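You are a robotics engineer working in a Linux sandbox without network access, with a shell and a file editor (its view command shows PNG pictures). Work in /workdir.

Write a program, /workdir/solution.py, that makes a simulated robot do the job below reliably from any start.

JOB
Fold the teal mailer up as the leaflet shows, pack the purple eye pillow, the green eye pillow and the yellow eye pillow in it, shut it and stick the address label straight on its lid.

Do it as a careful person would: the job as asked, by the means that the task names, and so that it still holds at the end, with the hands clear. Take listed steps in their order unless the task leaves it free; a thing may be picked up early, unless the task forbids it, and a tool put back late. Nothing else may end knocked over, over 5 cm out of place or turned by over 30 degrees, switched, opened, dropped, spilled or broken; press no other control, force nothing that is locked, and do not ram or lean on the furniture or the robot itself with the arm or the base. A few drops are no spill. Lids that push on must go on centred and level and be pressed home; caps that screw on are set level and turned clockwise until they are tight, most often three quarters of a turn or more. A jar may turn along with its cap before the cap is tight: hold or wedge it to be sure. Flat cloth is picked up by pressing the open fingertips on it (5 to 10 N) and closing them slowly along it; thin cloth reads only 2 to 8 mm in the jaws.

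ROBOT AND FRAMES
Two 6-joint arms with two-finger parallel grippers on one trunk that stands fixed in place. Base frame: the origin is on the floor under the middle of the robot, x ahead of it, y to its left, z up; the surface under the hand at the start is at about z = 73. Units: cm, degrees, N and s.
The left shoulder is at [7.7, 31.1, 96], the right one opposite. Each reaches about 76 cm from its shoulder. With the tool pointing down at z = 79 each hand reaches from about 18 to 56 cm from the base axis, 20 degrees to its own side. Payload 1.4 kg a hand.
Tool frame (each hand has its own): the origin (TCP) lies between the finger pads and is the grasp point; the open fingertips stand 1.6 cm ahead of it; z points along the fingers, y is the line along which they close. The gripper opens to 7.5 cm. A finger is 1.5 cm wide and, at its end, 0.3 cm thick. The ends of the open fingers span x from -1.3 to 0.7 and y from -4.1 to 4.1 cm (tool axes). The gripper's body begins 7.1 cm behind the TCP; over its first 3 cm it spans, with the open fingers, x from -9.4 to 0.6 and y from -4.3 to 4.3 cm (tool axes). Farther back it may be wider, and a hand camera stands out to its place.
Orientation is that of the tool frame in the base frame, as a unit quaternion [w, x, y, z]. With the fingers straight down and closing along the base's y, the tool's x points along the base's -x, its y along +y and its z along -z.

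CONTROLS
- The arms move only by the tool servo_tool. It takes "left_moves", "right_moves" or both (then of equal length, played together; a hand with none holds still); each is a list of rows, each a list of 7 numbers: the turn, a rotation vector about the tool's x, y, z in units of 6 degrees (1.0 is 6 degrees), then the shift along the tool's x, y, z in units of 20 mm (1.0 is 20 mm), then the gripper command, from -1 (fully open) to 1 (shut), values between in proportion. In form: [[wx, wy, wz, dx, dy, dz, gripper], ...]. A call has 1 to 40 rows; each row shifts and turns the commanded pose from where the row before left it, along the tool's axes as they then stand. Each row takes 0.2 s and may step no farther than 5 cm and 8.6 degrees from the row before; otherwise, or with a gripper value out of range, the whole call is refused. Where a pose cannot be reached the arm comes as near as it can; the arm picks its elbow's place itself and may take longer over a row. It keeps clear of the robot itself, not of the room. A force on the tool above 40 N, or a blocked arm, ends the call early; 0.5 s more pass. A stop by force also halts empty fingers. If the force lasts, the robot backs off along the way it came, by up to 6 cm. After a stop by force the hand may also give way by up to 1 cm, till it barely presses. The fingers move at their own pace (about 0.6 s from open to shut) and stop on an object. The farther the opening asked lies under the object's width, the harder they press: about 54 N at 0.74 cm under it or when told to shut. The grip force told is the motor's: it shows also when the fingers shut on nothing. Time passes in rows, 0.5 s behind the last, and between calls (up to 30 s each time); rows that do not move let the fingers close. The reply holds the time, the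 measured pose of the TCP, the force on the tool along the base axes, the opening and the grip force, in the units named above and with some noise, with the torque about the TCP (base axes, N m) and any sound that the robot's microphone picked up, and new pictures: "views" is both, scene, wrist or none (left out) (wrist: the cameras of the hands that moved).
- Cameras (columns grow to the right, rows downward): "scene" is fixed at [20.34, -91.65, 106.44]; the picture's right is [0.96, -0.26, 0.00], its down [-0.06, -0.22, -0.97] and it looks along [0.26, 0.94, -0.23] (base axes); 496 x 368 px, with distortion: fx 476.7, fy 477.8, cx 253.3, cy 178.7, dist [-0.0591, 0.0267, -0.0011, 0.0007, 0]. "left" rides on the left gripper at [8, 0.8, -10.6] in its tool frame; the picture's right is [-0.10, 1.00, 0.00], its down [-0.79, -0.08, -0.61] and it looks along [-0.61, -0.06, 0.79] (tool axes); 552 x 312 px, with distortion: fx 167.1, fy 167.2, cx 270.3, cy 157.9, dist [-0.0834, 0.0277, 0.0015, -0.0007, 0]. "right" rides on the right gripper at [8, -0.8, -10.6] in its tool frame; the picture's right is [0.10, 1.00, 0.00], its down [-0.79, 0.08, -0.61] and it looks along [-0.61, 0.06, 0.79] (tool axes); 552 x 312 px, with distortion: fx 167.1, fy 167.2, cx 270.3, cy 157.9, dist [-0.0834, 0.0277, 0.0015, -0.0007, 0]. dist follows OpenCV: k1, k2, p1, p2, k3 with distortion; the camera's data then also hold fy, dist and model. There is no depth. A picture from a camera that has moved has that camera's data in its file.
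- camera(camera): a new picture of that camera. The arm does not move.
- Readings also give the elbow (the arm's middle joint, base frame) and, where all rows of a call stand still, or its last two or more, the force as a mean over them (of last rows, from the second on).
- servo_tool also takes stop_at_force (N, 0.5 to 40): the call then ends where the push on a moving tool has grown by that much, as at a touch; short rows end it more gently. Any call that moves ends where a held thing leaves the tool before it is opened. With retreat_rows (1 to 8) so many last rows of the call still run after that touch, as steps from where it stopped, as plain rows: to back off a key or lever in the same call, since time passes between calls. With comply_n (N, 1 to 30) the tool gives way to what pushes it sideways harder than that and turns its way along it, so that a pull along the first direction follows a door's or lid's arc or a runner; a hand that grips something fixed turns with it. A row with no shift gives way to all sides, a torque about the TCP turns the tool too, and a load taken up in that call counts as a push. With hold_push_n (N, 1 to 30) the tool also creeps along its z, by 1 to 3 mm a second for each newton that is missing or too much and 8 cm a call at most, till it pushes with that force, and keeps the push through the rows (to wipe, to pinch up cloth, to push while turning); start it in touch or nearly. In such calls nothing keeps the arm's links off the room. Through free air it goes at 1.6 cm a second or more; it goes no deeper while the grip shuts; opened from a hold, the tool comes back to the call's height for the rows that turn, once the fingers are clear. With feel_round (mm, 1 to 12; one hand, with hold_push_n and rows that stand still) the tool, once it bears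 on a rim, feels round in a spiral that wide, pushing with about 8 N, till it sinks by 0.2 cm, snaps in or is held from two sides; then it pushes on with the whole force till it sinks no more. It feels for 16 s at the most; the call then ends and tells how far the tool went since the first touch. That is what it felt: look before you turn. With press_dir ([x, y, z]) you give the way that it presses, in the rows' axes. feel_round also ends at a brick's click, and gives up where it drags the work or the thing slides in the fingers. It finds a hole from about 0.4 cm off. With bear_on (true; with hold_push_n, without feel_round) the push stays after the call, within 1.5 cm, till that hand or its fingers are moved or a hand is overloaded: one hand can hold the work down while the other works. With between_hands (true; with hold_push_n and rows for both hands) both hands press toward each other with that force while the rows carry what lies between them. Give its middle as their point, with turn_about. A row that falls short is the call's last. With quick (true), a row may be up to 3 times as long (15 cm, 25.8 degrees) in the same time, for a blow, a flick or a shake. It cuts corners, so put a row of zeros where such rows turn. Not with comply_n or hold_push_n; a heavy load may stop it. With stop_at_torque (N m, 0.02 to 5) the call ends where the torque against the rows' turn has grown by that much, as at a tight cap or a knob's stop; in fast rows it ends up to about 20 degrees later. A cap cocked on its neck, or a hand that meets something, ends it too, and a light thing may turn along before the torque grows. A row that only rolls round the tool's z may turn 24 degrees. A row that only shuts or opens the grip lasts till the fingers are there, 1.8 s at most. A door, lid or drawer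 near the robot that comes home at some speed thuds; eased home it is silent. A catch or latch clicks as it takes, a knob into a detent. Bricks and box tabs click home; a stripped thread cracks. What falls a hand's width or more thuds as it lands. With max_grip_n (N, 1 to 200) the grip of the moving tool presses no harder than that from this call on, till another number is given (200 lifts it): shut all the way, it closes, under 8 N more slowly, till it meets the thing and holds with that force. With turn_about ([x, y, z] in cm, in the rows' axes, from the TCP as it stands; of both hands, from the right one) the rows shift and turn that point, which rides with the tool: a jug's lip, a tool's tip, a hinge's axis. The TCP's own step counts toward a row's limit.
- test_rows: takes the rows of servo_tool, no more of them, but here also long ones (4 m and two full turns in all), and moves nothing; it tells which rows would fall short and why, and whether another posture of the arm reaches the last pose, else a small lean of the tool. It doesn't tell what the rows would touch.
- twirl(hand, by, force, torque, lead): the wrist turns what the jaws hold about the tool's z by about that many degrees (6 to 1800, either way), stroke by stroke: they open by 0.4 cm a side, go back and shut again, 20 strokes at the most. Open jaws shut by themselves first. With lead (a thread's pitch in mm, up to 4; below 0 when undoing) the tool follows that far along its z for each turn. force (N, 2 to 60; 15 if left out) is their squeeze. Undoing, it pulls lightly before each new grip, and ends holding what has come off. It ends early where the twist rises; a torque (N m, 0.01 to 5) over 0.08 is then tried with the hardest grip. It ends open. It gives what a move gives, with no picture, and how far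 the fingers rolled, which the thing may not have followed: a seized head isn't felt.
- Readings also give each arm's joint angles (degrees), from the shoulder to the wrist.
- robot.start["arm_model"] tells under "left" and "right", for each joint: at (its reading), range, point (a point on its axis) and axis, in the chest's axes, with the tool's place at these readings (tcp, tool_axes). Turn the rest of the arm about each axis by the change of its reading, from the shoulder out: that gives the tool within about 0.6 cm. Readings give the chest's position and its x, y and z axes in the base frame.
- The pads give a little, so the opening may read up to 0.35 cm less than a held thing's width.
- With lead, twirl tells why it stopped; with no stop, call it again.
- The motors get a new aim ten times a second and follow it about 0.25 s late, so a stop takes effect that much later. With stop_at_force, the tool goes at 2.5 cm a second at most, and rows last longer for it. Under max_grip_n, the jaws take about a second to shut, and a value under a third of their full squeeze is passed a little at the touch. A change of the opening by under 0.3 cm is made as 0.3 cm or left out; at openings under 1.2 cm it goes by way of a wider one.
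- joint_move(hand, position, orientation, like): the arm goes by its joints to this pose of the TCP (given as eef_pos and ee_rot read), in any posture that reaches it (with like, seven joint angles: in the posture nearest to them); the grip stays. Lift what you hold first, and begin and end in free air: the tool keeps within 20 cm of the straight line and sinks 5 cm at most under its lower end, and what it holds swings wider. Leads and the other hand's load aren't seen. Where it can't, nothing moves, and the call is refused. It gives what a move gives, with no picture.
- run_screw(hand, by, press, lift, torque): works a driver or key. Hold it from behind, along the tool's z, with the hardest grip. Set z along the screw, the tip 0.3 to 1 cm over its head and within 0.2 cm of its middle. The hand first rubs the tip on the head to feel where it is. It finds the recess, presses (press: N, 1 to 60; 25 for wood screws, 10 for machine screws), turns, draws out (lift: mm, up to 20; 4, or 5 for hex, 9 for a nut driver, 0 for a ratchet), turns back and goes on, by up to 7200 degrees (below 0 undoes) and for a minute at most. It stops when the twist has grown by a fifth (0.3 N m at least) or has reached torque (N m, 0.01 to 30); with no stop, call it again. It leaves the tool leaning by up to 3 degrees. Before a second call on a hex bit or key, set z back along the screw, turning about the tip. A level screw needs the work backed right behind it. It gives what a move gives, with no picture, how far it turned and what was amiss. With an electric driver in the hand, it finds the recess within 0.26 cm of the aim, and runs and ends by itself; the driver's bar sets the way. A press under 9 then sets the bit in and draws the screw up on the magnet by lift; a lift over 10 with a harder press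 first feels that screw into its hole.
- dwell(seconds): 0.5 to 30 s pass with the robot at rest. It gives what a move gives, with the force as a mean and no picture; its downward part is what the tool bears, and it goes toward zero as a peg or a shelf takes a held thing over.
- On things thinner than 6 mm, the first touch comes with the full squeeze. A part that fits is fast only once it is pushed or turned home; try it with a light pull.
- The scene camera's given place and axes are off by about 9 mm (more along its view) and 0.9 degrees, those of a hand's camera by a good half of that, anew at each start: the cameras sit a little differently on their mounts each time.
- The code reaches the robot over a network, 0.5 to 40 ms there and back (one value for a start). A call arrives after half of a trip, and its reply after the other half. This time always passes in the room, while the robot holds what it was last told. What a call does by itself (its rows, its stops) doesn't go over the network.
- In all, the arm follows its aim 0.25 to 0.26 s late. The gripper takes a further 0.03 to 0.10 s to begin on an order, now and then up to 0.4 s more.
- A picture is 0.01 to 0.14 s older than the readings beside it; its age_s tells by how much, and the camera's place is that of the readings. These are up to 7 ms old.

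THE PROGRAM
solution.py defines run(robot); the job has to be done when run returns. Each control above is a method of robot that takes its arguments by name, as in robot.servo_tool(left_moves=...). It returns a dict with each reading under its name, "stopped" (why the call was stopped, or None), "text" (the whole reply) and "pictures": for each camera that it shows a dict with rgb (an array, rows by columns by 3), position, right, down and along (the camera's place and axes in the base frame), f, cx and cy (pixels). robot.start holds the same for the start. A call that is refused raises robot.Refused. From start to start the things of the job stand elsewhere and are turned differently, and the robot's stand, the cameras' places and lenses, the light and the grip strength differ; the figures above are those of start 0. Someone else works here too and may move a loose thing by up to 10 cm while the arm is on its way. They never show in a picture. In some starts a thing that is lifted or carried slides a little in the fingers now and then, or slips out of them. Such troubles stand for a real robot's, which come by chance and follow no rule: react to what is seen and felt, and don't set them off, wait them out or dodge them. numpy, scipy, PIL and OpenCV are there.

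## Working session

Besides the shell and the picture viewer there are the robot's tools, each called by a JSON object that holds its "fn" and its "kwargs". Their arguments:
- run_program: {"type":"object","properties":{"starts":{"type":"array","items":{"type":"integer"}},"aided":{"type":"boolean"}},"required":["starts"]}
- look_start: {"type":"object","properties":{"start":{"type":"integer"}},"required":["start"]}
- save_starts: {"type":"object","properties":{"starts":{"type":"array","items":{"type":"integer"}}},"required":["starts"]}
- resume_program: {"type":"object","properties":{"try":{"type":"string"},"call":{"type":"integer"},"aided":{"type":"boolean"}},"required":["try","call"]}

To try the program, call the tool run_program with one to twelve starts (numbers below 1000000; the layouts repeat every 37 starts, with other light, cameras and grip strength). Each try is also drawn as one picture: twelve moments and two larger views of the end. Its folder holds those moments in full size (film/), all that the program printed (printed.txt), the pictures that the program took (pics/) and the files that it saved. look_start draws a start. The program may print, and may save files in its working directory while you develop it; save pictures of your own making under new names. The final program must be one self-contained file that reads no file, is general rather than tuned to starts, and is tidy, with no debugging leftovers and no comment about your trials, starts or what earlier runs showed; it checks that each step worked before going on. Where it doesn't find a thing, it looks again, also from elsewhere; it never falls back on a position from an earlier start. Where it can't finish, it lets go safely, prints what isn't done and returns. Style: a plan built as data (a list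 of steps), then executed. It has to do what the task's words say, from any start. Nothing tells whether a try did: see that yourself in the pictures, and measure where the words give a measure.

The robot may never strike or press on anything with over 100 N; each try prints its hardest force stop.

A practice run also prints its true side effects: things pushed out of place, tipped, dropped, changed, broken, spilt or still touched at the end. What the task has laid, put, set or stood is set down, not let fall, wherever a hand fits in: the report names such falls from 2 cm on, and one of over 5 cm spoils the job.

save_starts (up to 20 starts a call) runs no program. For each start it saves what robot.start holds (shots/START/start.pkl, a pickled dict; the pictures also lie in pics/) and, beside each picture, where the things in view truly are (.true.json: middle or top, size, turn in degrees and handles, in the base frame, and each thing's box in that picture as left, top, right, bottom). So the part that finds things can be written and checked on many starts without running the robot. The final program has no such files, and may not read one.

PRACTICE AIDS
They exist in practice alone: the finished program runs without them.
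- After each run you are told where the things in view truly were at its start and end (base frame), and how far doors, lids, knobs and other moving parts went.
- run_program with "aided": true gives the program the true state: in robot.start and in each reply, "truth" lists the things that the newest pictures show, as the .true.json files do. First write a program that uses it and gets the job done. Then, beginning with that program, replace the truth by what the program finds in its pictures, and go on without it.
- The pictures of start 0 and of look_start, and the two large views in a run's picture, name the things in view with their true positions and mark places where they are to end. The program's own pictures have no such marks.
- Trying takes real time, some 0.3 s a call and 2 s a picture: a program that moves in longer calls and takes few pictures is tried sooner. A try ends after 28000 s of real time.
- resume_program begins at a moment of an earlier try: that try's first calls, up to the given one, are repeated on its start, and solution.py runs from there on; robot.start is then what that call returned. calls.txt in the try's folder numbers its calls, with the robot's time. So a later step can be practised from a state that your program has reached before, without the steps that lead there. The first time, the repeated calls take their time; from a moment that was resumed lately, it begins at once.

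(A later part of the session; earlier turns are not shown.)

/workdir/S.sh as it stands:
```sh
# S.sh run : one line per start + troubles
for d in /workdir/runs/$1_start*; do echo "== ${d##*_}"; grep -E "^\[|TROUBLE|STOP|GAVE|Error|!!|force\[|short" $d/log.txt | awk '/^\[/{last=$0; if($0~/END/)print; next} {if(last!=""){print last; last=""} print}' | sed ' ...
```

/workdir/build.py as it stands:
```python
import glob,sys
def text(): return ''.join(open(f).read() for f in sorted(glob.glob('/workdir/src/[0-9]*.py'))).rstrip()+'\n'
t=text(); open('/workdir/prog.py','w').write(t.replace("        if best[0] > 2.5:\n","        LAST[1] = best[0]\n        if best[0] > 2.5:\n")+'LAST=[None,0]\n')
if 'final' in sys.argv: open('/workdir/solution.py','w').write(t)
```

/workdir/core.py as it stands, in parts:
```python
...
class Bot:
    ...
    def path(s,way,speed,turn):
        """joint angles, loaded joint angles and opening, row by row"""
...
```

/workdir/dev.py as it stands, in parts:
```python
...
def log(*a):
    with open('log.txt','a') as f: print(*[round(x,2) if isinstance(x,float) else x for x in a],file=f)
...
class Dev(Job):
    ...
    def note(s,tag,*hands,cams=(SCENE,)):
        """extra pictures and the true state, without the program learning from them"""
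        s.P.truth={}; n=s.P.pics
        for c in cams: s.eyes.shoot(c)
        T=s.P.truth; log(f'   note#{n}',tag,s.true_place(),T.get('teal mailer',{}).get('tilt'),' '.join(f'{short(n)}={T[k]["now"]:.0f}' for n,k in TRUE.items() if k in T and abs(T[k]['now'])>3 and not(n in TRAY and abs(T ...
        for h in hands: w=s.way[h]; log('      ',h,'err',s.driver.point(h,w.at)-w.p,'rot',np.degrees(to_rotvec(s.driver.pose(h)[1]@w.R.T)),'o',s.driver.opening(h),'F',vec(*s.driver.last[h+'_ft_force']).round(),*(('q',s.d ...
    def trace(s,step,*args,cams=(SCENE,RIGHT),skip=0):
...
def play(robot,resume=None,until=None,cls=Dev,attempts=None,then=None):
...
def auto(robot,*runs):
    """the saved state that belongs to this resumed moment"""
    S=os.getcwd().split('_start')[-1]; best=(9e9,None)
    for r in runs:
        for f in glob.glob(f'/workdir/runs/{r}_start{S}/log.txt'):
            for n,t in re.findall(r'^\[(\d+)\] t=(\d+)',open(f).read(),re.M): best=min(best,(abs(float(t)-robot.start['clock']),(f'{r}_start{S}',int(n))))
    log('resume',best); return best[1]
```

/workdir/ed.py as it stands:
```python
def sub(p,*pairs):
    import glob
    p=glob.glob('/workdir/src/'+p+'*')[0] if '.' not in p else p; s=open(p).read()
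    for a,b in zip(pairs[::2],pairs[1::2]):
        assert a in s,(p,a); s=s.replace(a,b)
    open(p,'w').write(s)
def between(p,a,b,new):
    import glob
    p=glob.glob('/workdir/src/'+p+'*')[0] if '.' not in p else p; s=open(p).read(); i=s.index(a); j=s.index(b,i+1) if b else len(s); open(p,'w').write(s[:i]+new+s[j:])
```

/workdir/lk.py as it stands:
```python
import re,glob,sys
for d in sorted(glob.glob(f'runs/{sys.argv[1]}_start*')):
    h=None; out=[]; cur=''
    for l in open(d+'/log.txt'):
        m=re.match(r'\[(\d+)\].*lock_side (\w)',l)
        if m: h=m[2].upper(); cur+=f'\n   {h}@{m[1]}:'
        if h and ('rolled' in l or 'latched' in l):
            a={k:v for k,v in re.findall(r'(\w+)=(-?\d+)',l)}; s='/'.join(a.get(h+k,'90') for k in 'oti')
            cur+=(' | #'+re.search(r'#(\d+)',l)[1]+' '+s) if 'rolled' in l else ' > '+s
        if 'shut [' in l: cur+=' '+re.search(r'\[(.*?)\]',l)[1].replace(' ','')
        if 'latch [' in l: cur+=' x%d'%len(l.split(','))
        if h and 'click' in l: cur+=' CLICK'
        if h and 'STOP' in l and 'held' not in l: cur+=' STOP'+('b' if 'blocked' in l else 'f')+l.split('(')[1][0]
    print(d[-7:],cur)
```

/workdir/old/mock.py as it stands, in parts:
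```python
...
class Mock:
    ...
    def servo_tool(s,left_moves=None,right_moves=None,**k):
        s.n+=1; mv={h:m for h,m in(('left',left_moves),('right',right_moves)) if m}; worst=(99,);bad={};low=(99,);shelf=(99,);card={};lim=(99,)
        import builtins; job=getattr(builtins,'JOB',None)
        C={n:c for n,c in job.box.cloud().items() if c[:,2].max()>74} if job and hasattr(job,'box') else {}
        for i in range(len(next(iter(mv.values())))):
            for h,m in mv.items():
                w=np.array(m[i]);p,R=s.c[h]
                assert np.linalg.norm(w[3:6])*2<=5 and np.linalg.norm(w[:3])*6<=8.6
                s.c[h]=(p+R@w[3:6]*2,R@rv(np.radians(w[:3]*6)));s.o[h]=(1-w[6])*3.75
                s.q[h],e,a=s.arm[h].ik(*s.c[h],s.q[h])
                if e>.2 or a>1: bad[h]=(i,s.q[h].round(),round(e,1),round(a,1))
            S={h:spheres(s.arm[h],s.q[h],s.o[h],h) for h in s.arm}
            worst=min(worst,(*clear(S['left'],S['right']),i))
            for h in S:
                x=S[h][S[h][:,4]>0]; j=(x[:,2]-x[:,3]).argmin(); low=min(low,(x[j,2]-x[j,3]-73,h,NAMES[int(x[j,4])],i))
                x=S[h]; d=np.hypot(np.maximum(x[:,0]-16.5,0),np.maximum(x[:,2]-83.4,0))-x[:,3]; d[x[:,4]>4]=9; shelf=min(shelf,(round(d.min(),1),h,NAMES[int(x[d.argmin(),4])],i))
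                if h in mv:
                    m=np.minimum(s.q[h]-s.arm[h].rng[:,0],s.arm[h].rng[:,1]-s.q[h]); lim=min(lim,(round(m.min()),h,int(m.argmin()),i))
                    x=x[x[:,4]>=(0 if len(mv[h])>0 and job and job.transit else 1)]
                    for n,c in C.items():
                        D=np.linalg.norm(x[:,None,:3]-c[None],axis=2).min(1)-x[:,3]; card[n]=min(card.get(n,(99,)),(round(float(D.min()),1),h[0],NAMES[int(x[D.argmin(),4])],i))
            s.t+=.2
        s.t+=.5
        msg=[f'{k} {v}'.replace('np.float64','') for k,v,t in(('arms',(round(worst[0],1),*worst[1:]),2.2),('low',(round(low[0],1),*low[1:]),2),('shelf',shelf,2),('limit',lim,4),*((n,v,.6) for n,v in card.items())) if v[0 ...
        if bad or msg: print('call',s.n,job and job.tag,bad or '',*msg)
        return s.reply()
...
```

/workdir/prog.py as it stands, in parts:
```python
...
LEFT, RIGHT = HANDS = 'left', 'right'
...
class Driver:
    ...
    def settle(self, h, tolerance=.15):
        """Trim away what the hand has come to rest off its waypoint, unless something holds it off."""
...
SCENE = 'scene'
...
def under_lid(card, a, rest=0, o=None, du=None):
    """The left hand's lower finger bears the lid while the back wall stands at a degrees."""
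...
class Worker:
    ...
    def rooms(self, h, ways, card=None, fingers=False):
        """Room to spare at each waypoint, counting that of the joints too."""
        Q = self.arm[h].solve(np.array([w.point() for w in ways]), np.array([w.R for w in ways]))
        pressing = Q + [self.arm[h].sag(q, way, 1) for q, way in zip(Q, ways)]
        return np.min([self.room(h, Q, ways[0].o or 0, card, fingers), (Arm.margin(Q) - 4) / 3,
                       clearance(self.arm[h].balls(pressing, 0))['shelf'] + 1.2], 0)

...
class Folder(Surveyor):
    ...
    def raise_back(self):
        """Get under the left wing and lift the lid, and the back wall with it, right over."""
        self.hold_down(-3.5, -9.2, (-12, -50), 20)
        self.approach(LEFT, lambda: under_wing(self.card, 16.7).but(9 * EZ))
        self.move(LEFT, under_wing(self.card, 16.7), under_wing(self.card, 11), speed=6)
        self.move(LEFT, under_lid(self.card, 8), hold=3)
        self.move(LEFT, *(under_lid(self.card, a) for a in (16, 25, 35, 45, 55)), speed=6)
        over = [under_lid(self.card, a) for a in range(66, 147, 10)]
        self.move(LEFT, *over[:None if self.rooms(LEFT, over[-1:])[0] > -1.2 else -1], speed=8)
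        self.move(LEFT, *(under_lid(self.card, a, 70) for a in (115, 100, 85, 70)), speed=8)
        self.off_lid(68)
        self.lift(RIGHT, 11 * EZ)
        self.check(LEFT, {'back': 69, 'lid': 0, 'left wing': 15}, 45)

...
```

```bash
cd /workdir; sh S.sh 134 | grep -v "held thing" | cut -c1-200; python3 lk.py 134; grep -h "LABEL" runs/134_*/log.txt | sed 's/np.float64//g; s/array//g'
```

```text
== start112
[251] t=408 6.8 lock_side right
 !! heard: click, click
 STOP row 2 (right hand): the force on the tool passed its limit of 5
[300] t=471 7.4 lock_side left
 STOP row 2 (left hand): the force on the tool passed its limit a of 5
 !! heard: click, click
[484] t=767 12.1 lower_lid
[545] END t=856 1285 s real
== start119
[255] t=418 6.8 lock_side right
 STOP row 1 (left hand): the force on the tool passed its limit a of 5
 !! heard: click, click
[303] t=483 7.4 lock_side left
 STOP row 2 (left hand): the force on the tool passed its limit a of 5
 !! heard: click, click
[516] END t=817 1219 s real
== start126
[279] t=441 6.8 lock_side right
 !! heard: click, click
[322] t=500 7.4 lock_side left
 !! heard: click, click
[532] END t=826 1200 s real
== start130
[267] t=428 6.8 lock_side right
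 !! heard: click, click
[312] t=486 7.4 lock_side left
 !! heard: click, click
[466] t=730 12.1 lower_lid
[529] END t=822 1200 s real
== start131
[277] t=451 6.8 lock_side right
 !! heard: click, click
[320] t=513 7.4 lock_side left
 !! heard: click, click
 STOP row 2 (right hand): the force on the tool passed its limit of 5
[556] END t=878 1285 s real
== start133
[100] t=170 3.1 raise_back
 TROUBLE the back panel stands at -3 degrees []
[278] t=451 6.8 lock_side right
 !! heard: click, click
[324] t=512 7.4 lock_side left
 !! heard: click, click
[544] END t=850 1263 s real
== start139
[143] t=227 4.0 crease_back
 route short 0.31
[265] t=420 6.8 lock_side right
 !! heard: click, click
[311] t=478 7.4 lock_side left
 STOP row 2 (left hand): the force on the tool passed its limit a of 5
 !! heard: click, click
[530] END t=831 1274 s real
== start142
[316] t=486 6.8 lock_side right
 !! heard: click, click
[361] t=544 7.4 lock_side left
 STOP row 2 (left hand): the force on the tool passed its limit a of 5
 !! heard: click, click
[573] END t=883 1275 s real
== start32
[261] t=420 6.8 lock_side right
 !! heard: click, click
[303] t=478 7.4 lock_side left
 !! heard: click, click
[490] t=772 14.1 lay_label
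 STOP row 2 (left hand): the force on the tool passed its limit a of 3
 TROUBLE row 2 (left hand):  40 N
 !! left hand out of reach, approached as far as the arm can: row 13 (row 13: the arm would meet the other arm; short by 1.6 cm an
 TROUBLE a pose is out of reach []
 !! right hand out of reach, approached as far as the arm can: row 1 (row 1: the arm would meet the other arm; short by 1.8 cm and
 TROUBLE a pose is out of reach []
 TROUBLE a pose is out of reach []
GAVE UP 1186 s real
== start34
[287] t=453 6.8 lock_side right
 !! heard: click, click
[332] t=510 7.4 lock_side left
 !! heard: click, click
[507] t=778 14.0 take_label
 route short 0.45
[557] END t=873 1298 s real
== start35
[265] t=420 6.6 fold_ear right front
 TROUBLE the right front ear panel stands at -2 degrees []
[345] t=525 6.8 lock_side right
 !! heard: click, click
[390] t=584 7.4 lock_side left
 STOP row 2 (left hand): the force on the tool passed its limit a of 5
 !! heard: click, click
[612] END t=936 1380 s real
== start36
[247] t=402 6.8 lock_side right
 STOP row 1 (left hand): the force on the tool passed its limit a of 5
 !! heard: click, click
[295] t=465 7.4 lock_side left
 !! heard: click, click
[441] t=704 12.1 lower_lid
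[452] t=710 12.2 press_lid
[505] END t=798 1200 s real
tart112 
   R@251: | #97 90/99/38 1.58,1.14 CLICK STOPfr x2 > 90/93/86
   L@300: | #107 90/99/39 1.58,1.18 STOPfl CLICK x4 > 90/86/94
tart119 
   R@255: | #91 90/99/35 1.56,1.29 STOPfl CLICK x2 > 90/94/86
   L@303: | #101 90/99/40 1.51,1.33 STOPfl CLICK x4 > 90/90/90
tart126 
   R@279: | #97 90/99/38 1.49,0.89 CLICK x2 > 90/84/95
   L@322: | #107 90/99/37 1.49,1.06 CLICK x2 > 90/90/90
tart130 
   R@267: | #94 90/99/39 1.48,0.88 CLICK x2 > 90/86/94
   L@312: | #104 90/100/37 1.62,1.01 CLICK x2 > 90/85/95
tart131 
   R@277: | #99 90/99/35 1.53,1.26 CLICK x2 > 90/88/92
   L@320: | #109 90/99/36 1.5,1.12 CLICK STOPfr x2 > 90/90/90
tart133 
   R@278: | #107 90/99/41 1.54,1.03 CLICK x2 > 90/84/96
   L@324: | #117 90/99/39 1.58,1.27 CLICK x2 > 90/90/90
tart139 
   R@265: | #95 90/99/43 1.63,0.86 CLICK x2 > 90/88/91
   L@311: | #105 90/99/43 1.56,1.3 STOPfl CLICK x4 > 90/86/94
tart142 
   R@316: | #116 90/99/43 1.73,0.88 CLICK x2 > 90/88/91
   L@361: | #126 90/99/41 1.39,0.87 STOPfl CLICK x4 > 90/86/94
start32 
   R@261: | #93 90/94/46 1.39,0.86 CLICK x2 > 90/86/94
   L@303: | #103 90/99/42 1.62,1.09 CLICK x2 > 90/87/90 STOPfl
start34 
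   R@287: | #106 90/94/46 1.4,0.86 CLICK x2 > 90/87/93
   L@332: | #116 90/99/39 1.64,1.24 CLICK x2 > 90/94/86
start35 
   R@345: | #128 90/99/40 1.62,0.88 CLICK x2 > 90/88/92
   L@390: | #138 90/99/45 1.64,0.86 STOPfl CLICK x4 > 90/83/97
start36 
   R@247: | #92 90/100/35 1.49,0.89 STOPfl CLICK x2 > 90/86/94
   L@295: | #102 90/99/41 1.68,0.86 CLICK x2 > 90/90/90
   LABEL#167 (([-0.1,  0.3,  0. ]), (-1.0)) true (([-0.1,  0.2, -0.2]), (-1.6), 2, [79.4, 79.9])
   LABEL#153 (([-0.1,  0.1,  0. ]), (-1.0)) true (([ 0.3,  0.1, -0.6]), (-0.7), 2, [79.4, 79.8])
   LABEL#159 (([0.5, 0.1, 0. ]), (2.0)) true (([0.6, 0.2, 0.2]), (2.3), 2, [79.4, 79.8])
   LABEL#156 (([ 0.3, -0.1,  0. ]), (2.0)) true (([0.2, 0. , 0.2]), (1.7), 2, [79.4, 79.8])
   LABEL#171 (([ 0.5, -0. ,  0. ]), (1.0)) true (([0.5, 0.1, 0.2]), (0.1), 2, [79.4, 79.8])
   LABEL#170 (([0.3, 0.3, 0. ]), (-1.0)) true (([0.2, 0.7, 0.1]), (0.2), 2, [79.4, 79.8])
   LABEL#158 (([0., 0., 0.]), (0.0)) true (([ 0. ,  0.4, -0.2]), (-0.0), 2, [79.4, 79.9])
   LABEL#176 (([ 0.7, -0.2,  0. ]), (-3.0)) true (([0.3, 0. , 0.1]), (-2.5), 2, [79.4, 79.8])
   LABEL#175 (([-0.3,  0.1,  0. ]), (-1.0)) true (([-0. ,  0.3, -0.3]), (-1.1), 2, [79.4, 79.8])
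   LABEL#190 (([-0.1,  0.5,  0. ]), (-1.0)) true (([-0.2,  0.4, -0.1]), (-0.9), 2, [79.4, 79.8])
   LABEL#154 (([ 0.4, -0.1,  0. ]), (-4.0)) true (([0.4, 0.1, 0. ]), (-2.8), 2, [79.4, 79.8])
```

```bash
cd /workdir; sed -n '/take_label/,$p' runs/134_start32/log.txt | cut -c1-200 | head -50
```

```text
[479] t=751 14.0 take_label
   label#150 True [ 47.6 -31.6  80.5] 18 err [0.1 0.2 0. ] 1
    MOVED address label [48.2, -31.4, 80.5] [45.8, 0.7, 86.5]
   hold#151 True [-30.   -3.2   0.8] -> [-28.   -2.6   0.9] label {'yaw': -7.0, 'tilt': 35}
[490] t=772 14.1 lay_label
    MOVED address label [45.8, 0.7, 86.5] [48.9, 0.9, 85.2]
   look#152 r  461/14 [46.8  1.9 13.7]    lid=91 tuck=89 Lw=103(90) 
    STOP stopped in row 2 (left hand): the force on the tool passed its limit a of 3
  TROUBLE stopped in row 2 (left hand): the force on the tool passed its limit at 40 N (the readings are from after the stop); the commanded pose is now the measured one []
    MOVED address label [48.9, 0.9, 85.2] [48.3, 0.4, 80.5]
   note#154 trouble [46.9  1.7 14. ] 0 front=89 back=91 lid=91 tuck=89 Lw=103 Ro=90 Rt=84 Ri=95 Rw=94
  RECOVER
    !! left hand out of reach, approached as far as the arm can: row 13 (row 13: the arm would meet the other arm; short by 1.6 cm and 2.
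  TROUBLE a pose is out of reach []
    MOVED address label [48.3, 0.4, 80.5] [47.9, 0.4, 79.6]
   note#157 trouble [46.8  1.7 14. ] 0 front=89 back=91 lid=91 tuck=89 Lt=87 Ro=90 Rt=84 Ri=95 Rw=94
  RECOVER
    !! right hand out of reach, approached as far as the arm can: row 1 (row 1: the arm would meet the other arm; short by 1.8 cm and 1.0
  TROUBLE a pose is out of reach []
   note#160 trouble None None front=89 lid=91 tuck=89 Lt=87 Ro=90 Rt=84 Ri=95
  RECOVER
  TROUBLE a pose is out of reach []
   note#163 trouble [46.8  1.7 14. ] 0 front=89 lid=91 tuck=89 Lt=87 Ro=90 Rt=84 Ri=95
GAVE UP 1186 s real
```

```bash
cd /workdir; for f in runs/134_*/log.txt; do awk '/^\[[0-9]+\] t=/{s=$4" "$5} /force\[/{gsub(/[\[\]]/," "); n=sqrt($(NF-2)^2+$(NF-1)^2+$NF^2); if(n>m[s])m[s]=n} END{for(k in m) printf "%s:%d\n",k,m[k]}' $f; done | sort | awk -F: '{a[$1]=a[$1]" "$2} END{for(k in a) print k":"a[k]}' | sort; sed -n '/3.0 prise/,/4.0 crease/p' runs/134_start133/log.txt | cut -c1-170; sed -n '/6.4 hold_ears/,/6.8 lock_side/p' runs/134_start35/log.txt | cut -c1-190
```

```text
[85] t=146 3.0 prise left wing
   look#33 l  255/1 [ 30.7 -10.   11.1] err [-0.   0.1 -0.2]   
   pinch True [5.5, 5.5, 5.18, 5.16]
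   look#35 l  257/2 [30.8 -9.9 11.8] err [ 0.   0.1 -0.6]  Lw=13 
[100] t=170 3.1 raise_back
   look#37 r  256/9 [ 30.8 -10.   11.8] err [ 0.  -0.  -0.6]  Lw=13 
   pin err [ 0.3 -0.3 -0.1]
   look#39 l  236/0 [30.8 -9.8 11.9] err [-0.   0.2 -0.5]  Lw=13 
    STOP stopped in row 6 (left hand): the held thing left the tool; the comman of 10
   look#41 l UNSEEN 82/187 [30.8 -9.8 11.9] err [-0.7  1.3 -2.5] tilt 21 Lw=18 
   look#43 l UNSEEN 38/208 [30.8 -9.8 11.9] err [-0.5  1.3 -1.5] tilt 21  
   look#45 l  190/58 [ 28.9 -11.    5.5] err [-2.1  0.1  0.1] tilt 49 back=48(-3) 
  TROUBLE the back panel stands at -3 degrees []
   note#47 trouble [ 31.  -11.2   5.4] 49 back=48
  RECOVER
   look#50 lr  307/120 [ 28.8 -11.2   5.3] err [-2.1 -0.  -0. ] tilt 49  
[134] t=212 3.0 prise left wing
[134] t=212 3.1 raise_back
   look#53 r UNSEEN 37/201 [ 28.8 -11.2   5.3] err [-1.7 -0.2  1. ] tilt 45  
   look#55 r  201/88 [ 28.8 -11.    4.9] err [-1.8  0.1 -0.5] tilt 47  
   pin err [ 0.2 -0.2 -0.2]
   look#57 l  220/4 [ 28.8 -10.7   3.4] err [-0.   0.2  0. ]  back=41 Lw=13 
   look#59 l  261/18 [ 26.  -10.1  17. ] err [-0.   0.2 -0.4]  lid=4 Lw=18(14) Rbe=-5(0) 
[155] t=245 4.0 crease_back
[239] t=382 6.4 hold_ears
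   look#84 l  230/21 [40.9 -0.4 -2.5] err [ 0.1 -0.1 -0. ]  front=86 Lfe=85 Lbe=85 Lw=12(16) 
   look#86 r  199/43 [40.8 -0.4 -2. ] err [ 0.1 -0.1  0.5]  front=86 back=88 Lfe=90 Lbe=90(96) Lw=12(16) 
   gaps [0.23]
[258] t=408 6.5 fold_ear right back
   look#88 r  237/49 [40.8 -0.1 -2. ] err [0.  0.1 0.5]  front=86 back=88 Lfe=90 Lbe=90(98) Lw=12(16) Rbe=-15 
   look#90 r  201/53 [40.8 -0.1 -1.9] err [0.1 0.1 0.6]  front=87 back=88 Lfe=90 Lbe=90(98) Rbe=89(93) 
[265] t=420 6.6 fold_ear right front
   look#92 r  288/43 [40.9 -0.1 -2.1] err [0.1 0.2 0.4]  front=87 back=88 lid=0 Lfe=90 Lbe=90(99) Lw=12(16) 
   look#94 r  274/41 [40.9 -0.2 -2. ] err [0.1 0.1 0.5]  front=87 back=88 Lfe=90 Lbe=90(100) Rfe=88(-2) Rbe=88(93) 
   look#96 r  296/30 [41.  -0.1 -2.5] err [0.2 0.2 0.1]  front=87 back=88 Lfe=90 Lbe=90(100) Lw=12(16) Rfe=88(-2) 
   look#98 r  267/44 [40.9 -0.2 -2.1] err [0.1 0.1 0.5]  front=87 back=88 Lfe=90 Lbe=90(100) Rfe=93(-2) Rbe=88(93) 
   look#100 r  305/23 [41.  -0.1 -2.4] err [0.2 0.2 0.1]  front=87 back=88 Lfe=90 Lbe=90(100) Lw=12 Rfe=93(-2) 
   look#102 r  266/42 [40.9 -0.2 -2.1] err [0.1 0.1 0.4]  front=87 back=88 Lfe=90 Lbe=90(100) Rfe=96(-2) Rbe=88(93) 
  TROUBLE the right front ear panel stands at -2 degrees []
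   note#104 trouble [40.7 -0.3 -2.5] 0 front=87 back=88 Rfe=96
  RECOVER
   look#107 lr  486/24 [41.6 -0.1 -6.1] err [0.2 0.  0.4]  Lfe=84 Lw=12 Rfe=96(12) 
[297] t=456 6.0 clamp_front
   look#110 r  248/26 [41.6 -0.1 -6.2] err [0.2 0.  0.3]  front=50 Lfe=84 Rfe=96(12) Rbe=88 
   gaps [0.27]
[304] t=468 6.1 fold_ear left back
[304] t=468 6.2 fold_ear left front
[304] t=468 6.3 tap_back
   look#112 l  234/22 [41.1 -0.1 -6.6] err [ 0.2  0.1 -0.1]  front=86 Lbe=85(89) Lw=12 Rfe=53(12) Rbe=88 
   look#114 l  230/20 [40.9 -0.1 -6. ] err [ 0.2 -0.   0.6]  front=86 Lbe=85(89) Lw=13 Rfe=52(11) Rbe=88 
[313] t=479 6.4 hold_ears
   look#116 l  233/16 [40.9 -0.1 -5.9] err [ 0.1 -0.1  0.6]  front=86 Lfe=84 Lbe=85(89) Lw=13 Rfe=52(11) Rbe=88 
   look#118 r  289/33 [40.7  0.6  0.5] err [0.4 0.3 0.1]  front=86 back=89 Lfe=90 Lbe=90(94) Lw=13 Rfe=72(11) Rbe=88 
   gaps [0.23]
[335] t=508 6.5 fold_ear right back
[335] t=508 6.6 fold_ear right front
   look#120 r  328/17 [40.6  0.4  0.8] err [0.2 0.1 0.3]  front=86 back=89 Lfe=90 Lbe=90(96) Lw=13 Rfe=72(11) 
   look#122 r  259/21 [40.5  0.4  0.8] err [0.1 0.1 0.3]  front=86(79) back=89 Lfe=90 Lbe=90(97) Rfe=95(85) Rbe=88 
[342] t=519 6.7 clear_wing right
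[345] t=525 6.8 lock_side right
```

```bash
cd /workdir; sed -n 1,227p src/7a_poses.py
```

```text
# ---------------------------------------------------------------- how the hands stand to the card

def flat_pinch(card, u, v, length, R, opening):
    """One finger on a crease at (u, v), the other beyond the edge of the panel; the tool point is the former."""
    out = card.towards(0, np.sign(v))
    R = rot(np.cross(out, EZ), -2.3) @ R
    at = tip(-np.sign(R[:, 1] @ out) * (opening / 2 + .15), -.3 - .7 * np.clip(8 * R[2, 0], -1, 1))
    return Way(card.at(u, v, .25) - out * max(opening - length - .45, .15), R, opening, at)


def rolled(card, way, a):
    """A flat pinch, rolled about its crease so that the panel rises."""
    return way.turned(way.p, rot(card.towards(np.sign((way.p - card.centre) @ card.axes()[:, 1]), 0), a))


def pin(card, u, v, *tilts):
    return Way(card.at(u, v, .3), card.ori(*tilts), 0, tip())


def under_lid(card, a, rest=0, o=None, du=None):
    """The left hand's lower finger bears the lid while the back wall stands at a degrees."""
    along, behind = card.towards(cosd(a), 0, sind(a)), lambda a: card.towards(sind(a), 0, -cosd(a))
    r, o = ramp(a, 8, 12, 25, 9, 100, 9, 135, 9.8), (.7 if a < 60 else 2.5) if o is None else o
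    du = ramp(a, 10, -.2, 40, -.25, 70, -.3, 90, -.3, 115, -.12, 145, -.1) if du is None else du
    wrist = card.towards(du, 1, ramp(a, 10, .4, 25, .3, 60, .25, 90, .3, 115, .35, 145, .42))
    p = card.at(6.65, ramp(a, 8, 10.5, 25, 8.6, 70, 8.6, 100, 8.9), .15) + r * along + .3 * behind(a)
    R = frame(-wrist, y=behind(a - ramp(a, 90, 0, 115, 15)))
    return Way(p, R, o, tip(o / 2 + .15), -behind(a) * crease(a, 21, rest) / r)


def under_wing(card, v):
    return under_lid(card, 3, o=3).slack(p=card.at(19, v, .4))


def round_lid(card, a):
    """Open fingers on either side of the lid, and the way there."""
    way = under_lid(card, a, du=0).slack(o=6, at=tip(1.1))
    return [way.but(card.towards(0, 8, 2.4)), way]


def behind_wall(card, a, rest=0, push=0, out=0):
    """Shut fingers behind the lid and, farther over, behind the back wall itself."""
    r, behind = ramp(a, 80, 10, 90, 9.5, 102, 8, 115, 5.3), card.towards(sind(a), 0, -cosd(a))
    p = card.at(6.65 + r * cosd(a), ramp(a, 80, 9, 102, 8) + out, .15 + r * sind(a)) + .45 * behind
    tilt, lean = ramp(a, 80, 62, 115, 40, 140, 20), ramp(a, 60, 12, 75, 5, 115, -15, 140, -10)
    R = card.ori(tilt, lean, ramp(a, 80, 75, 140, 62))
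    return Way(p, R, 0, tip(), -behind * (push + crease(a, 21, rest) / r))


def ear_handle(card, a, o=0, out=0):
    """The left front ear between the fingers, with the front wall at a degrees."""
    R, swing = card.axes() @ rot(EY, a), ramp(a, 0, 0, 20, 12, 45, 25, 70, 33)
    up, along = -R[:, 0], R @ vec(0, cosd(30), sind(30))
    fingers = frame(-along * cosd(swing) - up * sind(swing), y=R @ vec(0, sind(30), -cosd(30)))
    force = R[:, 2] * crease(a, 21) / 3.4 * (o == 0)
    return Way(card.at(-6.65, 10.5 + out, .15) + 3.6 * up + 2.2 * along, fingers, o, tip(), force)


def wall_clamp(card, o, push=9, u=-6.1):
    """The right hand's rear finger stands on the base, behind the front wall."""
    return Way(card.at(u, -7.5, .3), card.ori(-20, 2 * (o < 1), 90), o, tip(-o / 2), -push * EZ)


def behind_ear(card, h, wall, a):
    """Shut fingers that push an ear which stands at a degrees."""
    k, name = SIDE[h], f'{h} {wall} ear'
    R, t = card.frames({name: a})[name]
    if wall == 'back':
        u = ramp(a, 30, 9.5, 80, 9.95)
        tilts = (ramp(a, 10, -12, 60, -25, 100, -35, 150, -42), k * ramp(a, 0, 47, 100, 32, 165, 22),
                 k * ramp(a, 20, 0, 60, 15))
    else:
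        u, tilts = -9.95, (ramp(a, 100, 0, 150, 10), k * ramp(a, 100, 20, 150, 30), k * 30)
    p = t + R @ vec(u, k * 14.8, ramp(a, -26, -1.9, 0, -1.3, 60, -.7))
    return Way(p, card.ori(*tilts), 0, tip(), R[:, 2] * crease(a, 6) / 4.3)


def beside_ear(card, h, wall, a):
    """From where the fingers get behind an ear."""
    return behind_ear(card, h, wall, a).slack(card.towards(0, 3 * SIDE[h], 2.5) if wall == 'back' else 5 * EZ)


def ear_tips(card, a, o=0, push=0):
    """The tips of both left ears between the fingers, with the back wall at a degrees."""
    p = card.on('left back ear', 7.85, 16.15, 0, {'back': a, 'left back ear': 90})
    return Way(p, card.ori(ramp(a, 70, -52, 91, -40)), o, tip(), -push * EZ)


def before_wing(card, h, u):
    return Way(card.at(u, SIDE[h] * 13.4, 13.5), card.ori(-40, SIDE[h] * 25), 0, tip(x=-1))


def under_side(card, h, v):
    return Way(card.at(0, SIDE[h] * v, .8), card.ori(-33, SIDE[h] * 48), 0, tip())


def rolling(card, h, outer, bend, r, lean, o=None):
    """One finger on the inner wall, r from its crease. With no opening given, the other bears the outer wall."""
    def way(a):
        return vec(cosd(a), sind(a))

    k, top, inner = SIDE[h], ramp(bend, 0, 0, 40, 9, 100, 16, 150, 25, 180, 70), outer + bend
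    lever, normal = 6.53 * way(outer) + .68 * way(outer + top) + r * way(inner), way(inner + 90)
    p, force = vec(10.8, .15) + lever - .33 * normal, normal * crease(outer, 13) / max(lever @ way(inner), 8)
    if outer > 80:
        force = ramp(inner, 140, -1.5, 180, -2, 255, -1), min(normal[1] * (crease(bend - top, 13) / r + .7), -.5)
    if o is None:
        o = max((.15 - (lever - .33 * normal) @ way(outer - 90)) / (way(-lean) @ way(outer - 90)) - .15, .9)
    R = card.ori(ramp(inner, 205, -33, 255, -42), k * lean)
    return Way(card.at(1.5, k * p[0], p[1]), R, o, tip(-k * (o / 2 + .15)), card.towards(0, k * force[0], force[1]))


def rolls(card, h, flat):
    """The waypoints that roll a side wall up and over, as far as 55 degrees past level."""
    rising = ((10, 12, 4.8), (14, 20, 4.4), (25, 35, 3.8), (40, 48, 3.5)) if flat else (
        (6, 46, 2.4), (18, 50, 2.4), (32, 54, 2.6), (45, 57, 3))
    return [rolling(card, h, *stage) for stage in (
        *((*stage, 50, 0) for stage in rising), (56, 60, 3.4, 50, 3), (67, 66, 3.8, 50, 6.5), (80, 72, 4.2, 50),
        (91, 90, 4.6, 36), (91, 115, 4.7, 20), (91, 145, 4.6, 8))]


def side_grip(card, h, u, z, tilt, o):
    return Way(card.at(u, SIDE[h] * 10.46, z), card.ori(tilt), o, tip())


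def palm_on_side(card, h, o):
    return Way(card.at(-4.3, SIDE[h] * 10.46, 7.2), card.ori(-50.5), o, vec(.5, 0, -7.1))


def face_grip(card, h, name, u, v, swing, o, angles, forward=0, up=1):
    """Fingers from the side on both faces of the lid or one of its flaps."""
    R, t = card.frames(angles)[name]
    fingers = R @ frame((-sind(swing), -SIDE[h] * cosd(swing), 0), x=-EX * up)
    return Way(t + R @ vec(u, SIDE[h] * v, forward), fingers, o, tip())


def tuck_grip(card, a, o=0, v=6.8):
    way = face_grip(card, LEFT, 'tuck', 29.3, v, 15, o, {'tuck': a}, up=-1)
    return way.but(T=card.towards(0, -1) * crease(a, 19) / 100 * (o == 0))


def wing_grip(card, h, a, o=0, v=11.8):
    way = face_grip(card, h, f'{h} wing', 20.3, v, 32, o, {f'{h} wing': a})
    return way.but(T=-SIDE[h] * EZ * crease(a, 12) / 100 * (o == 0))


def beside_lid(card, h, a, gap, v):
    """One finger behind the lid, which stands at a degrees, and the other so far in front of it."""
    u, swing = (20.6, 15) if h == LEFT else (21.6, 17)
    return face_grip(card, h, 'lid', u, v, swing, gap + .8, {'lid': a}, gap / 2 - .4)


def behind_wing(card, h, a, rest):
    r = ramp(a, 40, 2.7, 90, 3.7, 120, 4)
    way = beside_lid(card, h, card.angle['lid'], r * sind(a) + .15, 9.7 + r * cosd(a) + .15 * sind(a))
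    return way.but(F=card.towards(0, -SIDE[h]) * crease(a + 4, 12, rest) / r * sind(a))


def lid_grip(card, h, a, share=1.):
    """The lid and its folded wing between the fingers, with its hinge pressed down."""
    way, force = beside_lid(card, h, a, 1.1, 6.6), -5 * EZ
    torque = np.cross(card.at(6.65, SIDE[h] * 7, 6.65) - way.p, force) + card.towards(0, -1) * crease(a, 19)
    return way.but(o=0, F=force * share, T=torque * share / 100)


def backstop(card):
    return Way(card.at(7.3, 2, 5.6), card.ori(47, 0, 75), 0, tip())


def straddle(card, lid, tuck, r, tilt, o=None):
    """One finger on the tuck flap, r from its crease, and the other on the lid."""
    def way(a):
        return card.towards(-sind(a), 0, cosd(a))

    corner, across = card.at(6.65, 0, 6.66) + 12.94 * way(lid), card.towards(cosd(tilt), 0, -sind(tilt))
    p, normal = corner + r * way(lid + tuck) - .15 * way(lid + tuck + 90), -way(lid + 90)
    if o is None:
        o = np.clip(((corner - p) @ normal + .15) / (across @ normal), 0, 7.5)
    R = frame(card.towards(-sind(tilt), 0, -cosd(tilt)), x=card.towards(0, -1))
    bend = crease(tuck, 19, 49) / r
    pull = (crease(lid, 21, 30) - bend * (r + 12.94 * cosd(tuck))) / (12.94 * sind(tuck))
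    force = bend * way(lid + tuck + 90) + pull * way(lid + tuck)
    return Way(p, R @ rot(EY, -10), o, tip(-np.sign(R[:, 1] @ across) * o / 2), force)


def level_pinch(p, heading, dip, o):
    """Fingers one above the other."""
    return Way(p, frame(vec(cosd(heading) * cosd(dip), sind(heading) * cosd(dip), -sind(dip)), y=-EZ), o, tip())


def label_hold(swing):
    """How the fingers hold the label: their swing from its long side, and their place along and across it."""
    return swing, -3.2, -swing / 40


def label_grip(label, hold, o=0):
    """The end of the label that hangs over its feeder, between the fingers."""
    swing, along, across = hold
    return level_pinch(label.centre + label.R @ vec(along, across, 0), label.yaw + swing, 30, o)


def on_lid(card, u, z=0):
    """A point of the line along which the label is to lie."""
    return card.on('lid', 19.7 - u, -2, -.15 - z)


def laying(card, hold, a, z=0):
    """The held end of the label, which leans by a degrees and whose far end is z above the lid."""
    swing, along, across = hold
    p = on_lid(card, 4.5 - (4.5 - along) * cosd(a), (4.5 - along) * sind(a) + z) + card.towards(0, across)
    return level_pinch(p, card.yaw + swing, np.clip(a - 3, 22, 30), 0)


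def showing(card):
    """The held label, with its face to the left hand."""
    return level_pinch(card.at(-3, -3, 15), 60, 28, 0)


def watching(point, axes, slant, roll):
    """The left hand's camera looks at a point from 19 cm, about along the z of these axes."""
    return Way(point, axes @ rot(EY, slant) @ rot(EZ, roll) @ rot(EY, -16) @ DOWN, 7.5, vec(2.8, .8, 7.7))


def on_label(card, u, *tilts):
    return Way(on_lid(card, u), card.ori(*tilts), 0, tip())
```

```bash
cd /workdir; cat crop.py; sed -n 1,12p runs/134_start133/log.txt | cut -c1-260; sed -n '/3.1 raise_back/,/4.0 crease/p' runs/124_start22/log.txt | cut -c1-170; ls runs/134_start133/pics | sed -n 40,50p; awk '$1>=100 && $1<=122' runs/134_start133/calls.txt | cut -c1-150; ls *.py | tr '\n' ' '
```

```text
"""crop.py RUN_startS scale cols idx... (idx as in log.txt: look#/note#)"""
import cv2,numpy as np,sys,glob
d='/workdir/runs/'+sys.argv[1].replace('_','_start') if 'start' not in sys.argv[1] else '/workdir/runs/'+sys.argv[1]
fs=sorted(glob.glob(d+'/pics/*.png'),key=lambda f:int(f.split('/')[-1].split('_')[0])); fs=[f for f in fs if not f.split('/')[-1].startswith('000')]; fs=fs[1:] if 'scene' in fs[0] and 'scene' in fs[1] else fs; k=float(sys.argv[2]); cols=int(sys.argv[3]); T=[]
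for n in sys.argv[4:]:
    f=fs[int(n)]; im=cv2.imread(f)
    if 'scene' in f: im=im[70:330,80:410]
    else: im=cv2.resize(im[:,78:474],(330,260),interpolation=cv2.INTER_AREA)
    im=cv2.resize(im,None,fx=k,fy=k,interpolation=cv2.INTER_CUBIC); cv2.putText(im,n+f.split('_')[-1][0],(5,18),0,.6,(0,255,255),2); T.append(im)
T+=[T[0]*0]*(-len(T)%cols); cv2.imwrite('/workdir/v/a.png',np.vstack([np.hstack(T[i:i+cols]) for i in range(0,len(T),cols)]))
[0] t=0 0.0 survey
   card [ 29.4 -10.7  17.4] true [ 29.2 -10.7  17. ] {'purple': (27, 25, 38), 'green': (46, 31, 31), 'yellow': (49, 16, -73), 'label': (51, -35, -9), 'feeder': (55, -36, -9), 'foam': (30, 43, 0), 'goods': (65, 54, 0), 'gift tray': (30, 63, 0), 'leaflet': (74, 
[52] t=80 0.1 choose_sites
   sites {'flat': [31.0, -10.0, 8.0], 'front': [41.0, -8.0, 0.0], 'right': [39.5, 0.0, 0.0], 'left': [41.0, -8.0, 0.0], 'pack': [39.5, 0.0, 0.0], 'lid': [48.0, 0.0, 0.0], 'shut': [45.0, 0.0, 8.0]}
[52] t=80 1.0 clear_pillows
   pillow#26 green True [45.5 31.  73.9] 32 err [ 0.3 -0.3 -0. ] 0 tilt 0
   carried green [45.5 31.  73.8] -> [52.  31.  73.4] True [5.52, 5.52, 5.5]
   pillow#27 yellow True [49.5 15.7 73.9] -73 err [ 0.1 -0.6 -0. ] 0 tilt 0
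   carried yellow [49.5 15.7 73.4] -> [43.5 31.  73.4] True [5.11, 5.11, 5.11]
[74] t=132 1.1 home left
[75] t=135 2.0 lay_straight
   look#28 r  281/14 [ 29.4 -10.7  17.2] err [ 0.  -0.  -0.1]   
[109] t=170 3.1 raise_back
   look#42 r  222/14 [ 30.6 -10.2  11.4] err [-0.  -0.  -0.7]  Lw=16 
   pin err [ 0.3 -0.2 -0.1]
   look#44 l  191/2 [ 30.6 -10.   11.6] err [-0.   0.2 -0.4]  Lw=16 
   look#46 l UNSEEN 48/95 [ 30.6 -10.   11.6] err [-0.1  1.3  2.6] tilt 36 Lw=17 
   look#48 l  180/55 [ 28.9 -11.4   5.6] err [-1.6  0.3 -0.5] tilt 47  
  TROUBLE the back panel stands at -3 degrees []
   note#50 trouble [ 30.5 -11.8   6. ] 47 
  RECOVER
   look#53 lr  291/96 [ 28.6 -11.8   6.1] err [-1.9  0.   0. ] tilt 47  
[137] t=206 3.0 prise left wing
[137] t=206 3.1 raise_back
   look#56 r UNSEEN 34/180 [ 28.6 -11.8   6.1] err [-1.8 -0.4  1. ] tilt 46  
   look#58 r  181/73 [ 28.5 -11.7   5.8] err [-1.9 -0.2  0.8] tilt 46  
   pin err [ 0.4  0.  -0.3]
   look#60 l  179/3 [ 28.5 -11.    2. ] err [-0.1  0.2 -0. ]  back=46 Lw=15 
   look#62 l  297/23 [ 25.6 -10.7  17.7] err [ 0.1  0.1 -0.3]  Lw=18(64) Rbe=-6(0) 
[158] t=239 4.0 crease_back
041_right.png
044_right.json
044_right.png
046_right.json
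046_right.png
050_right.json
050_right.png
053_right.json
053_right.png
055_right.json
055_right.png
100 170.2 s camera
101 172.2 s servo_tool
102 172.2 s camera
103 172.3 s camera
104 176.1 s servo_tool
105 178.6 s servo_tool
106 178.7 s camera
107 178.7 s camera
108 182.0 s servo_tool
109 183.4 s servo_tool
110 186.5 s servo_tool
111 190.1 s servo_tool
112 192.0 s servo_tool
113 192.8 s joint_move
114 193.7 s joint_move
115 195.2 s servo_tool
116 196.6 s servo_tool
117 198.1 s servo_tool
118 201.2 s servo_tool
119 201.3 s camera
120 201.3 s camera
121 205.7 s servo_tool
122 205.8 s camera
P.py R.py X.py Y.py Z.py ba.py box.py build.py cal.py cal2.py cam.py colfit.py core.py crop.py design.py dev.py dp.py dry.py dry2.py e1.py e2.py e3.py e4.py ed.py ex.py fit.py fitk.py flat.py ft.py ft2.py kin.py labtrack.py lay.py lib.py lk.py lt.py mock.py mont.py ops.py prog.py show.py solution.py sv.py sv2.py t1.py t10.py t11.py t12.py t13.py t14.py t15.py t16.py t17.py t18.py t19.py t2.py t20.py t3.py t4.py t5.py t6.py t7.py t8.py t9.py tab.py tab2.py tips.py tt.py viz.py world.py 
```

```bash
cd /workdir; cat > solution.py <<'E'
import sys; sys.path.insert(0,'/workdir')
from dev import *
def exp(job): job.trace('raise_back',cams=(SCENE,RIGHT),skip=1)
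def run(robot): play(robot,resume=auto(robot,134),then=exp)
E
```

```text
(no output)
```

{"fn": "resume_program", "kwargs": {"try": "134_start133", "call": 100, "aided": true}}

```text
start 133: the program ran to its end; ended at 199 s after 37 calls; force stops 0; side effects: none; picture: runs/135_start133/film.png
truly, at the start (base frame, cm): teal mailer middle [29.2, -10.7, 73.1], turned -73.0 degrees; eye pillow middle [26.7, 25.6, 73.9], turned -51.0 degrees; teal mailer inside top [29.6, -10.6, 73.3], turned -73.0 degrees; eye pillow middle [45.3, 31.1, 73.9], turned 122.0 degrees; eye pillow middle [49.4, 16.2, 73.9], turned 17.0 degrees; address label middle [51.3, -35.5, 80.5], turned -98.0 degrees; foam insert middle [31.7, 43.5, 75.3], turned -89.0 degrees; teal mailer back wall middle [38.7, -7.8, 73.1], turned to -0.0 degrees (shut 90.0, open 0.0); teal mailer front wall middle [19.8, -13.6, 73.1], turned to 0.0 degrees (shut 90.0, open 0.0); teal mailer left outer wall middle [25.1, 2.8, 73.1], turned to 0.0 degrees (shut 90.0, open 0.0); teal mailer right outer wall middle [33.4, -24.2, 73.1], turned to 0.0 degrees (shut 90.0, open 0.0); teal mailer left back ear middle [34.6, 5.1, 73.1], turned to 0.0 degrees (shut 90.0, open 0.0); teal mailer right back ear middle [42.6, -20.7, 73.1], turned to 0.0 degrees (shut 90.0, open 0.0); gift tray middle [31.7, 62.0, 75.1], turned -90.0 degrees; teal mailer lid middle [48.0, -4.9, 73.1], turned to -0.0 degrees (shut 90.0, open 0.0); teal mailer left wall top middle [24.0, 6.2, 73.1], turned to 0.0 degrees (shut 90.0, open 0.0)
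truly, at the end (base frame, cm): teal mailer middle [30.2, -10.0, 73.1], turned -76.0 degrees; eye pillow middle [26.7, 25.6, 73.9], turned -51.0 degrees; teal mailer inside top [30.6, -9.9, 73.3], turned -76.0 degrees; eye pillow middle [43.4, 31.6, 73.9], turned 0.0 degrees; address label middle [51.3, -35.5, 80.5], turned -98.0 degrees; teal mailer left lid wing middle [40.0, 4.8, 84.7], turned to 17.4 degrees (shut 90.0, open 0.0); teal mailer left back ear middle [35.2, 5.1, 75.8], turned to 0.1 degrees (shut 90.0, open 0.0); teal mailer right outer wall middle [33.5, -23.7, 73.2], turned to 0.7 degrees (shut 90.0, open 0.0); teal mailer right front ear middle [23.9, -25.4, 73.2], turned to 1.3 degrees (shut 90.0, open 0.0); teal mailer right wall top middle [34.4, -27.1, 73.2], turned to 0.2 degrees (shut 90.0, open 0.0); teal mailer left wall top middle [26.0, 7.2, 73.2], turned to -0.3 degrees (shut 90.0, open 0.0); teal mailer left inner wall middle [25.2, 10.7, 73.2], turned to -0.4 degrees (shut 90.0, open 0.0); teal mailer left outer wall middle [26.9, 3.7, 73.2], turned to 0.3 degrees (shut 90.0, open 0.0); teal mailer right back ear middle [41.5, -21.1, 75.7], turned to -0.9 degrees (shut 90.0, open 0.0); teal mailer right inner wall middle [35.2, -30.6, 73.3], turned to -0.0 degrees (shut 90.0, open 0.0); teal mailer front wall middle [20.6, -12.3, 73.2], turned to 0.1 degrees (shut 90.0, open 0.0)
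truly, parts that move: teal mailer back wall turns from 90 (shut) to 0 (open) degrees: -0 at the start, -0 to 68 on the way, 56.7 at the end; teal mailer front wall turns from 90 (shut) to 0 (open) degrees: 0 at the start, 0 to 0.1 on the way, 0.1 at the end; teal mailer left outer wall turns from 90 (shut) to 0 (open) degrees: 0 at the start, 0 to 0.3 on the way, 0.3 at the end; teal mailer right outer wall turns from 90 (shut) to 0 (open) degrees: 0 at the start, 0 to 3.7 on the way, 0.7 at the end; teal mailer left back ear turns from 90 (shut) to 0 (open) degrees: 0 at the start, 0 to 0.1 on the way, 0.1 at the end; teal mailer right back ear turns from 90 (shut) to 0 (open) degrees: 0 at the start, -0.9 to 1.2 on the way, -0.9 at the end; teal mailer lid turns from 90 (shut) to 0 (open) degrees: -0 at the start, -0 to 9.1 on the way, 2.7 at the end; teal mailer left wall top turns from 90 (shut) to 0 (open) degrees: 0 at the start, -0.3 to 0.8 on the way, -0.3 at the end
```

```bash
cd /workdir; cut -c1-200 runs/135_start133/log.txt | head -40
```

```text
resume (0.19999999999998863, ('134_start133', 100))
   look#0 r  255/9 [ 30.8 -10.   11.8] err [ 0.  -0.  -0.6]  Lw=13 
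   note#2 raise_back 2 [ 30.8 -10.   12.4] 0 Lw=13
       right err [ 0.3 -0.3 -0.1] rot [-0.7 -0.1 -0.2] o 0.0 F [ 1.  1. 22.]
   pin err [ 0.3 -0.3 -0.1]
   note#4 raise_back 3 [ 30.8 -10.   12.4] 0 Lw=13
       left err [ 0.   0.2 -0.1] rot [ 0.1 -0.1 -0.1] o 3.0 F [-0. -1.  1.]
   look#6 l  235/0 [30.8 -9.8 11.8] err [-0.   0.2 -0.5]  Lw=13 
   note#8 raise_back 4 [ 30.9 -10.   12.4] 0 Lw=19
       left err [-0.1  0.2 -0.1] rot [0.5 0.1 0.1] o 3.0 F [-2.  1.  1.]
   note#10 raise_back 5 [ 30.9 -10.   11.4] 0 Lw=22
       left err [ 0.1  0.4 -0.3] rot [ 0.7 -0.   0.6] o 0.77 F [ 1.  0. -1.]
   note#12 raise_back 6 [ 30.7 -10.   12.4] 3 back=35 lid=9 Lw=29 Rfe=3 Ro=4
       left err [ 1.3  1.3 -0.2] rot [ 1.  -1.   3.8] o 0.84 F [ 3.  4. -1.]
   note#14 raise_back 7 [30.4 -9.9 14.4] 0 Lw=12 Rw=-6
       left err [ 0.6  0.9 -0.5] rot [ 1.2 -0.7  2.4] o 2.52 F [3. 1. 2.] q [ 49.  36. 164. -87.  72. -36.]
   note#16 raise_back 8 [ 30.4 -10.   14.4] 0 back=68 Lw=17
       left err [-0.  -0.  -0.1] rot [-0.  -0.2  0. ] o 2.47 F [1. 0. 2.] q [ 31.  36. 149. -80.  61.  13.]
   note#18 raise_back 9 [ 30.4 -10.   14.4] 0 back=57 Lw=17
       left err [-0.1  0.  -0.1] rot [-0.1 -0.1  0. ] o 5.98 F [-1.  1.  1.]
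   note#20 raise_back 10 [ 30.4 -10.   14.4] 0 Lw=17
       left err [-0.1  0.  -0. ] rot [-0.1 -0.1  0. ] o 5.98 F [ 1. -1. -1.]
   note#22 raise_back 11 [ 30.4 -10.   14.4] 0 Lw=17
       right err [-0.1 -0.1  0.2] rot [ 0.7 -0.  -0.4] o 0.0 F [-1.  1. -0.]
   look#24 l  178/10 [30.3 -9.7 13.8] err [-0.   0.2 -0.6]  Lw=17 
```

```bash
cd /workdir; cat > e5.py <<'E'
from ed import *
sub('8b',"""else -1], speed=8)
""","""else -1], speed=8)
        self.driver.settle(LEFT, .6)
        self.driver.wait(4)
""")
E
PYTHONPATH=. python3 e5.py; python3 build.py; grep -n "def crease" -A8 src/3_card.py; cat > solution.py <<'E'
import sys; sys.path.insert(0,'/workdir')
from dev import *
def exp(job):
    w=job.driver.wait
    def wait(t): job.note('deep',LEFT,RIGHT,cams=(SCENE,RIGHT)); w(t)
    job.driver.wait=wait
    log([ (a,job.rooms(LEFT,[under_lid(job.card,a)])[0].round(1)) for a in (116,126,136,141,146)])
    job.raise_back(); w(3); job.note('rest',cams=(SCENE,RIGHT,LEFT))
def run(robot): play(robot,resume=auto(robot,134),then=exp)
E
grep -h -A8 "3.1 raise_back" runs/134_*/log.txt runs/124_*/log.txt | grep "look" | grep -o "\[ *[0-9.]* *[-0-9.]* *[-0-9.]*\] err.*back=[0-9]*" | sed 's/err.*back/back/' | sort | tr '\n' ';'
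```

```text
65:def crease(angle, length, rest=0):
66-    """The moment, in N cm, that holds a crease of this length at this angle."""
67-    return length / 42 * np.clip(angle - rest, 0, .33 * angle + 10.7)
68-
69-
70-class Card:
71-    """The mailer's place on the table and the angle of each crease."""
72-
73-    def __init__(self, x, y, yaw):
[ 25.5 -10.7  17.8] back=59;[ 25.9 -10.1  17.4] back=59;[ 28.8 -10.7   3.4] back=41;[ 28.9 -11.    5.5] back=48;
```

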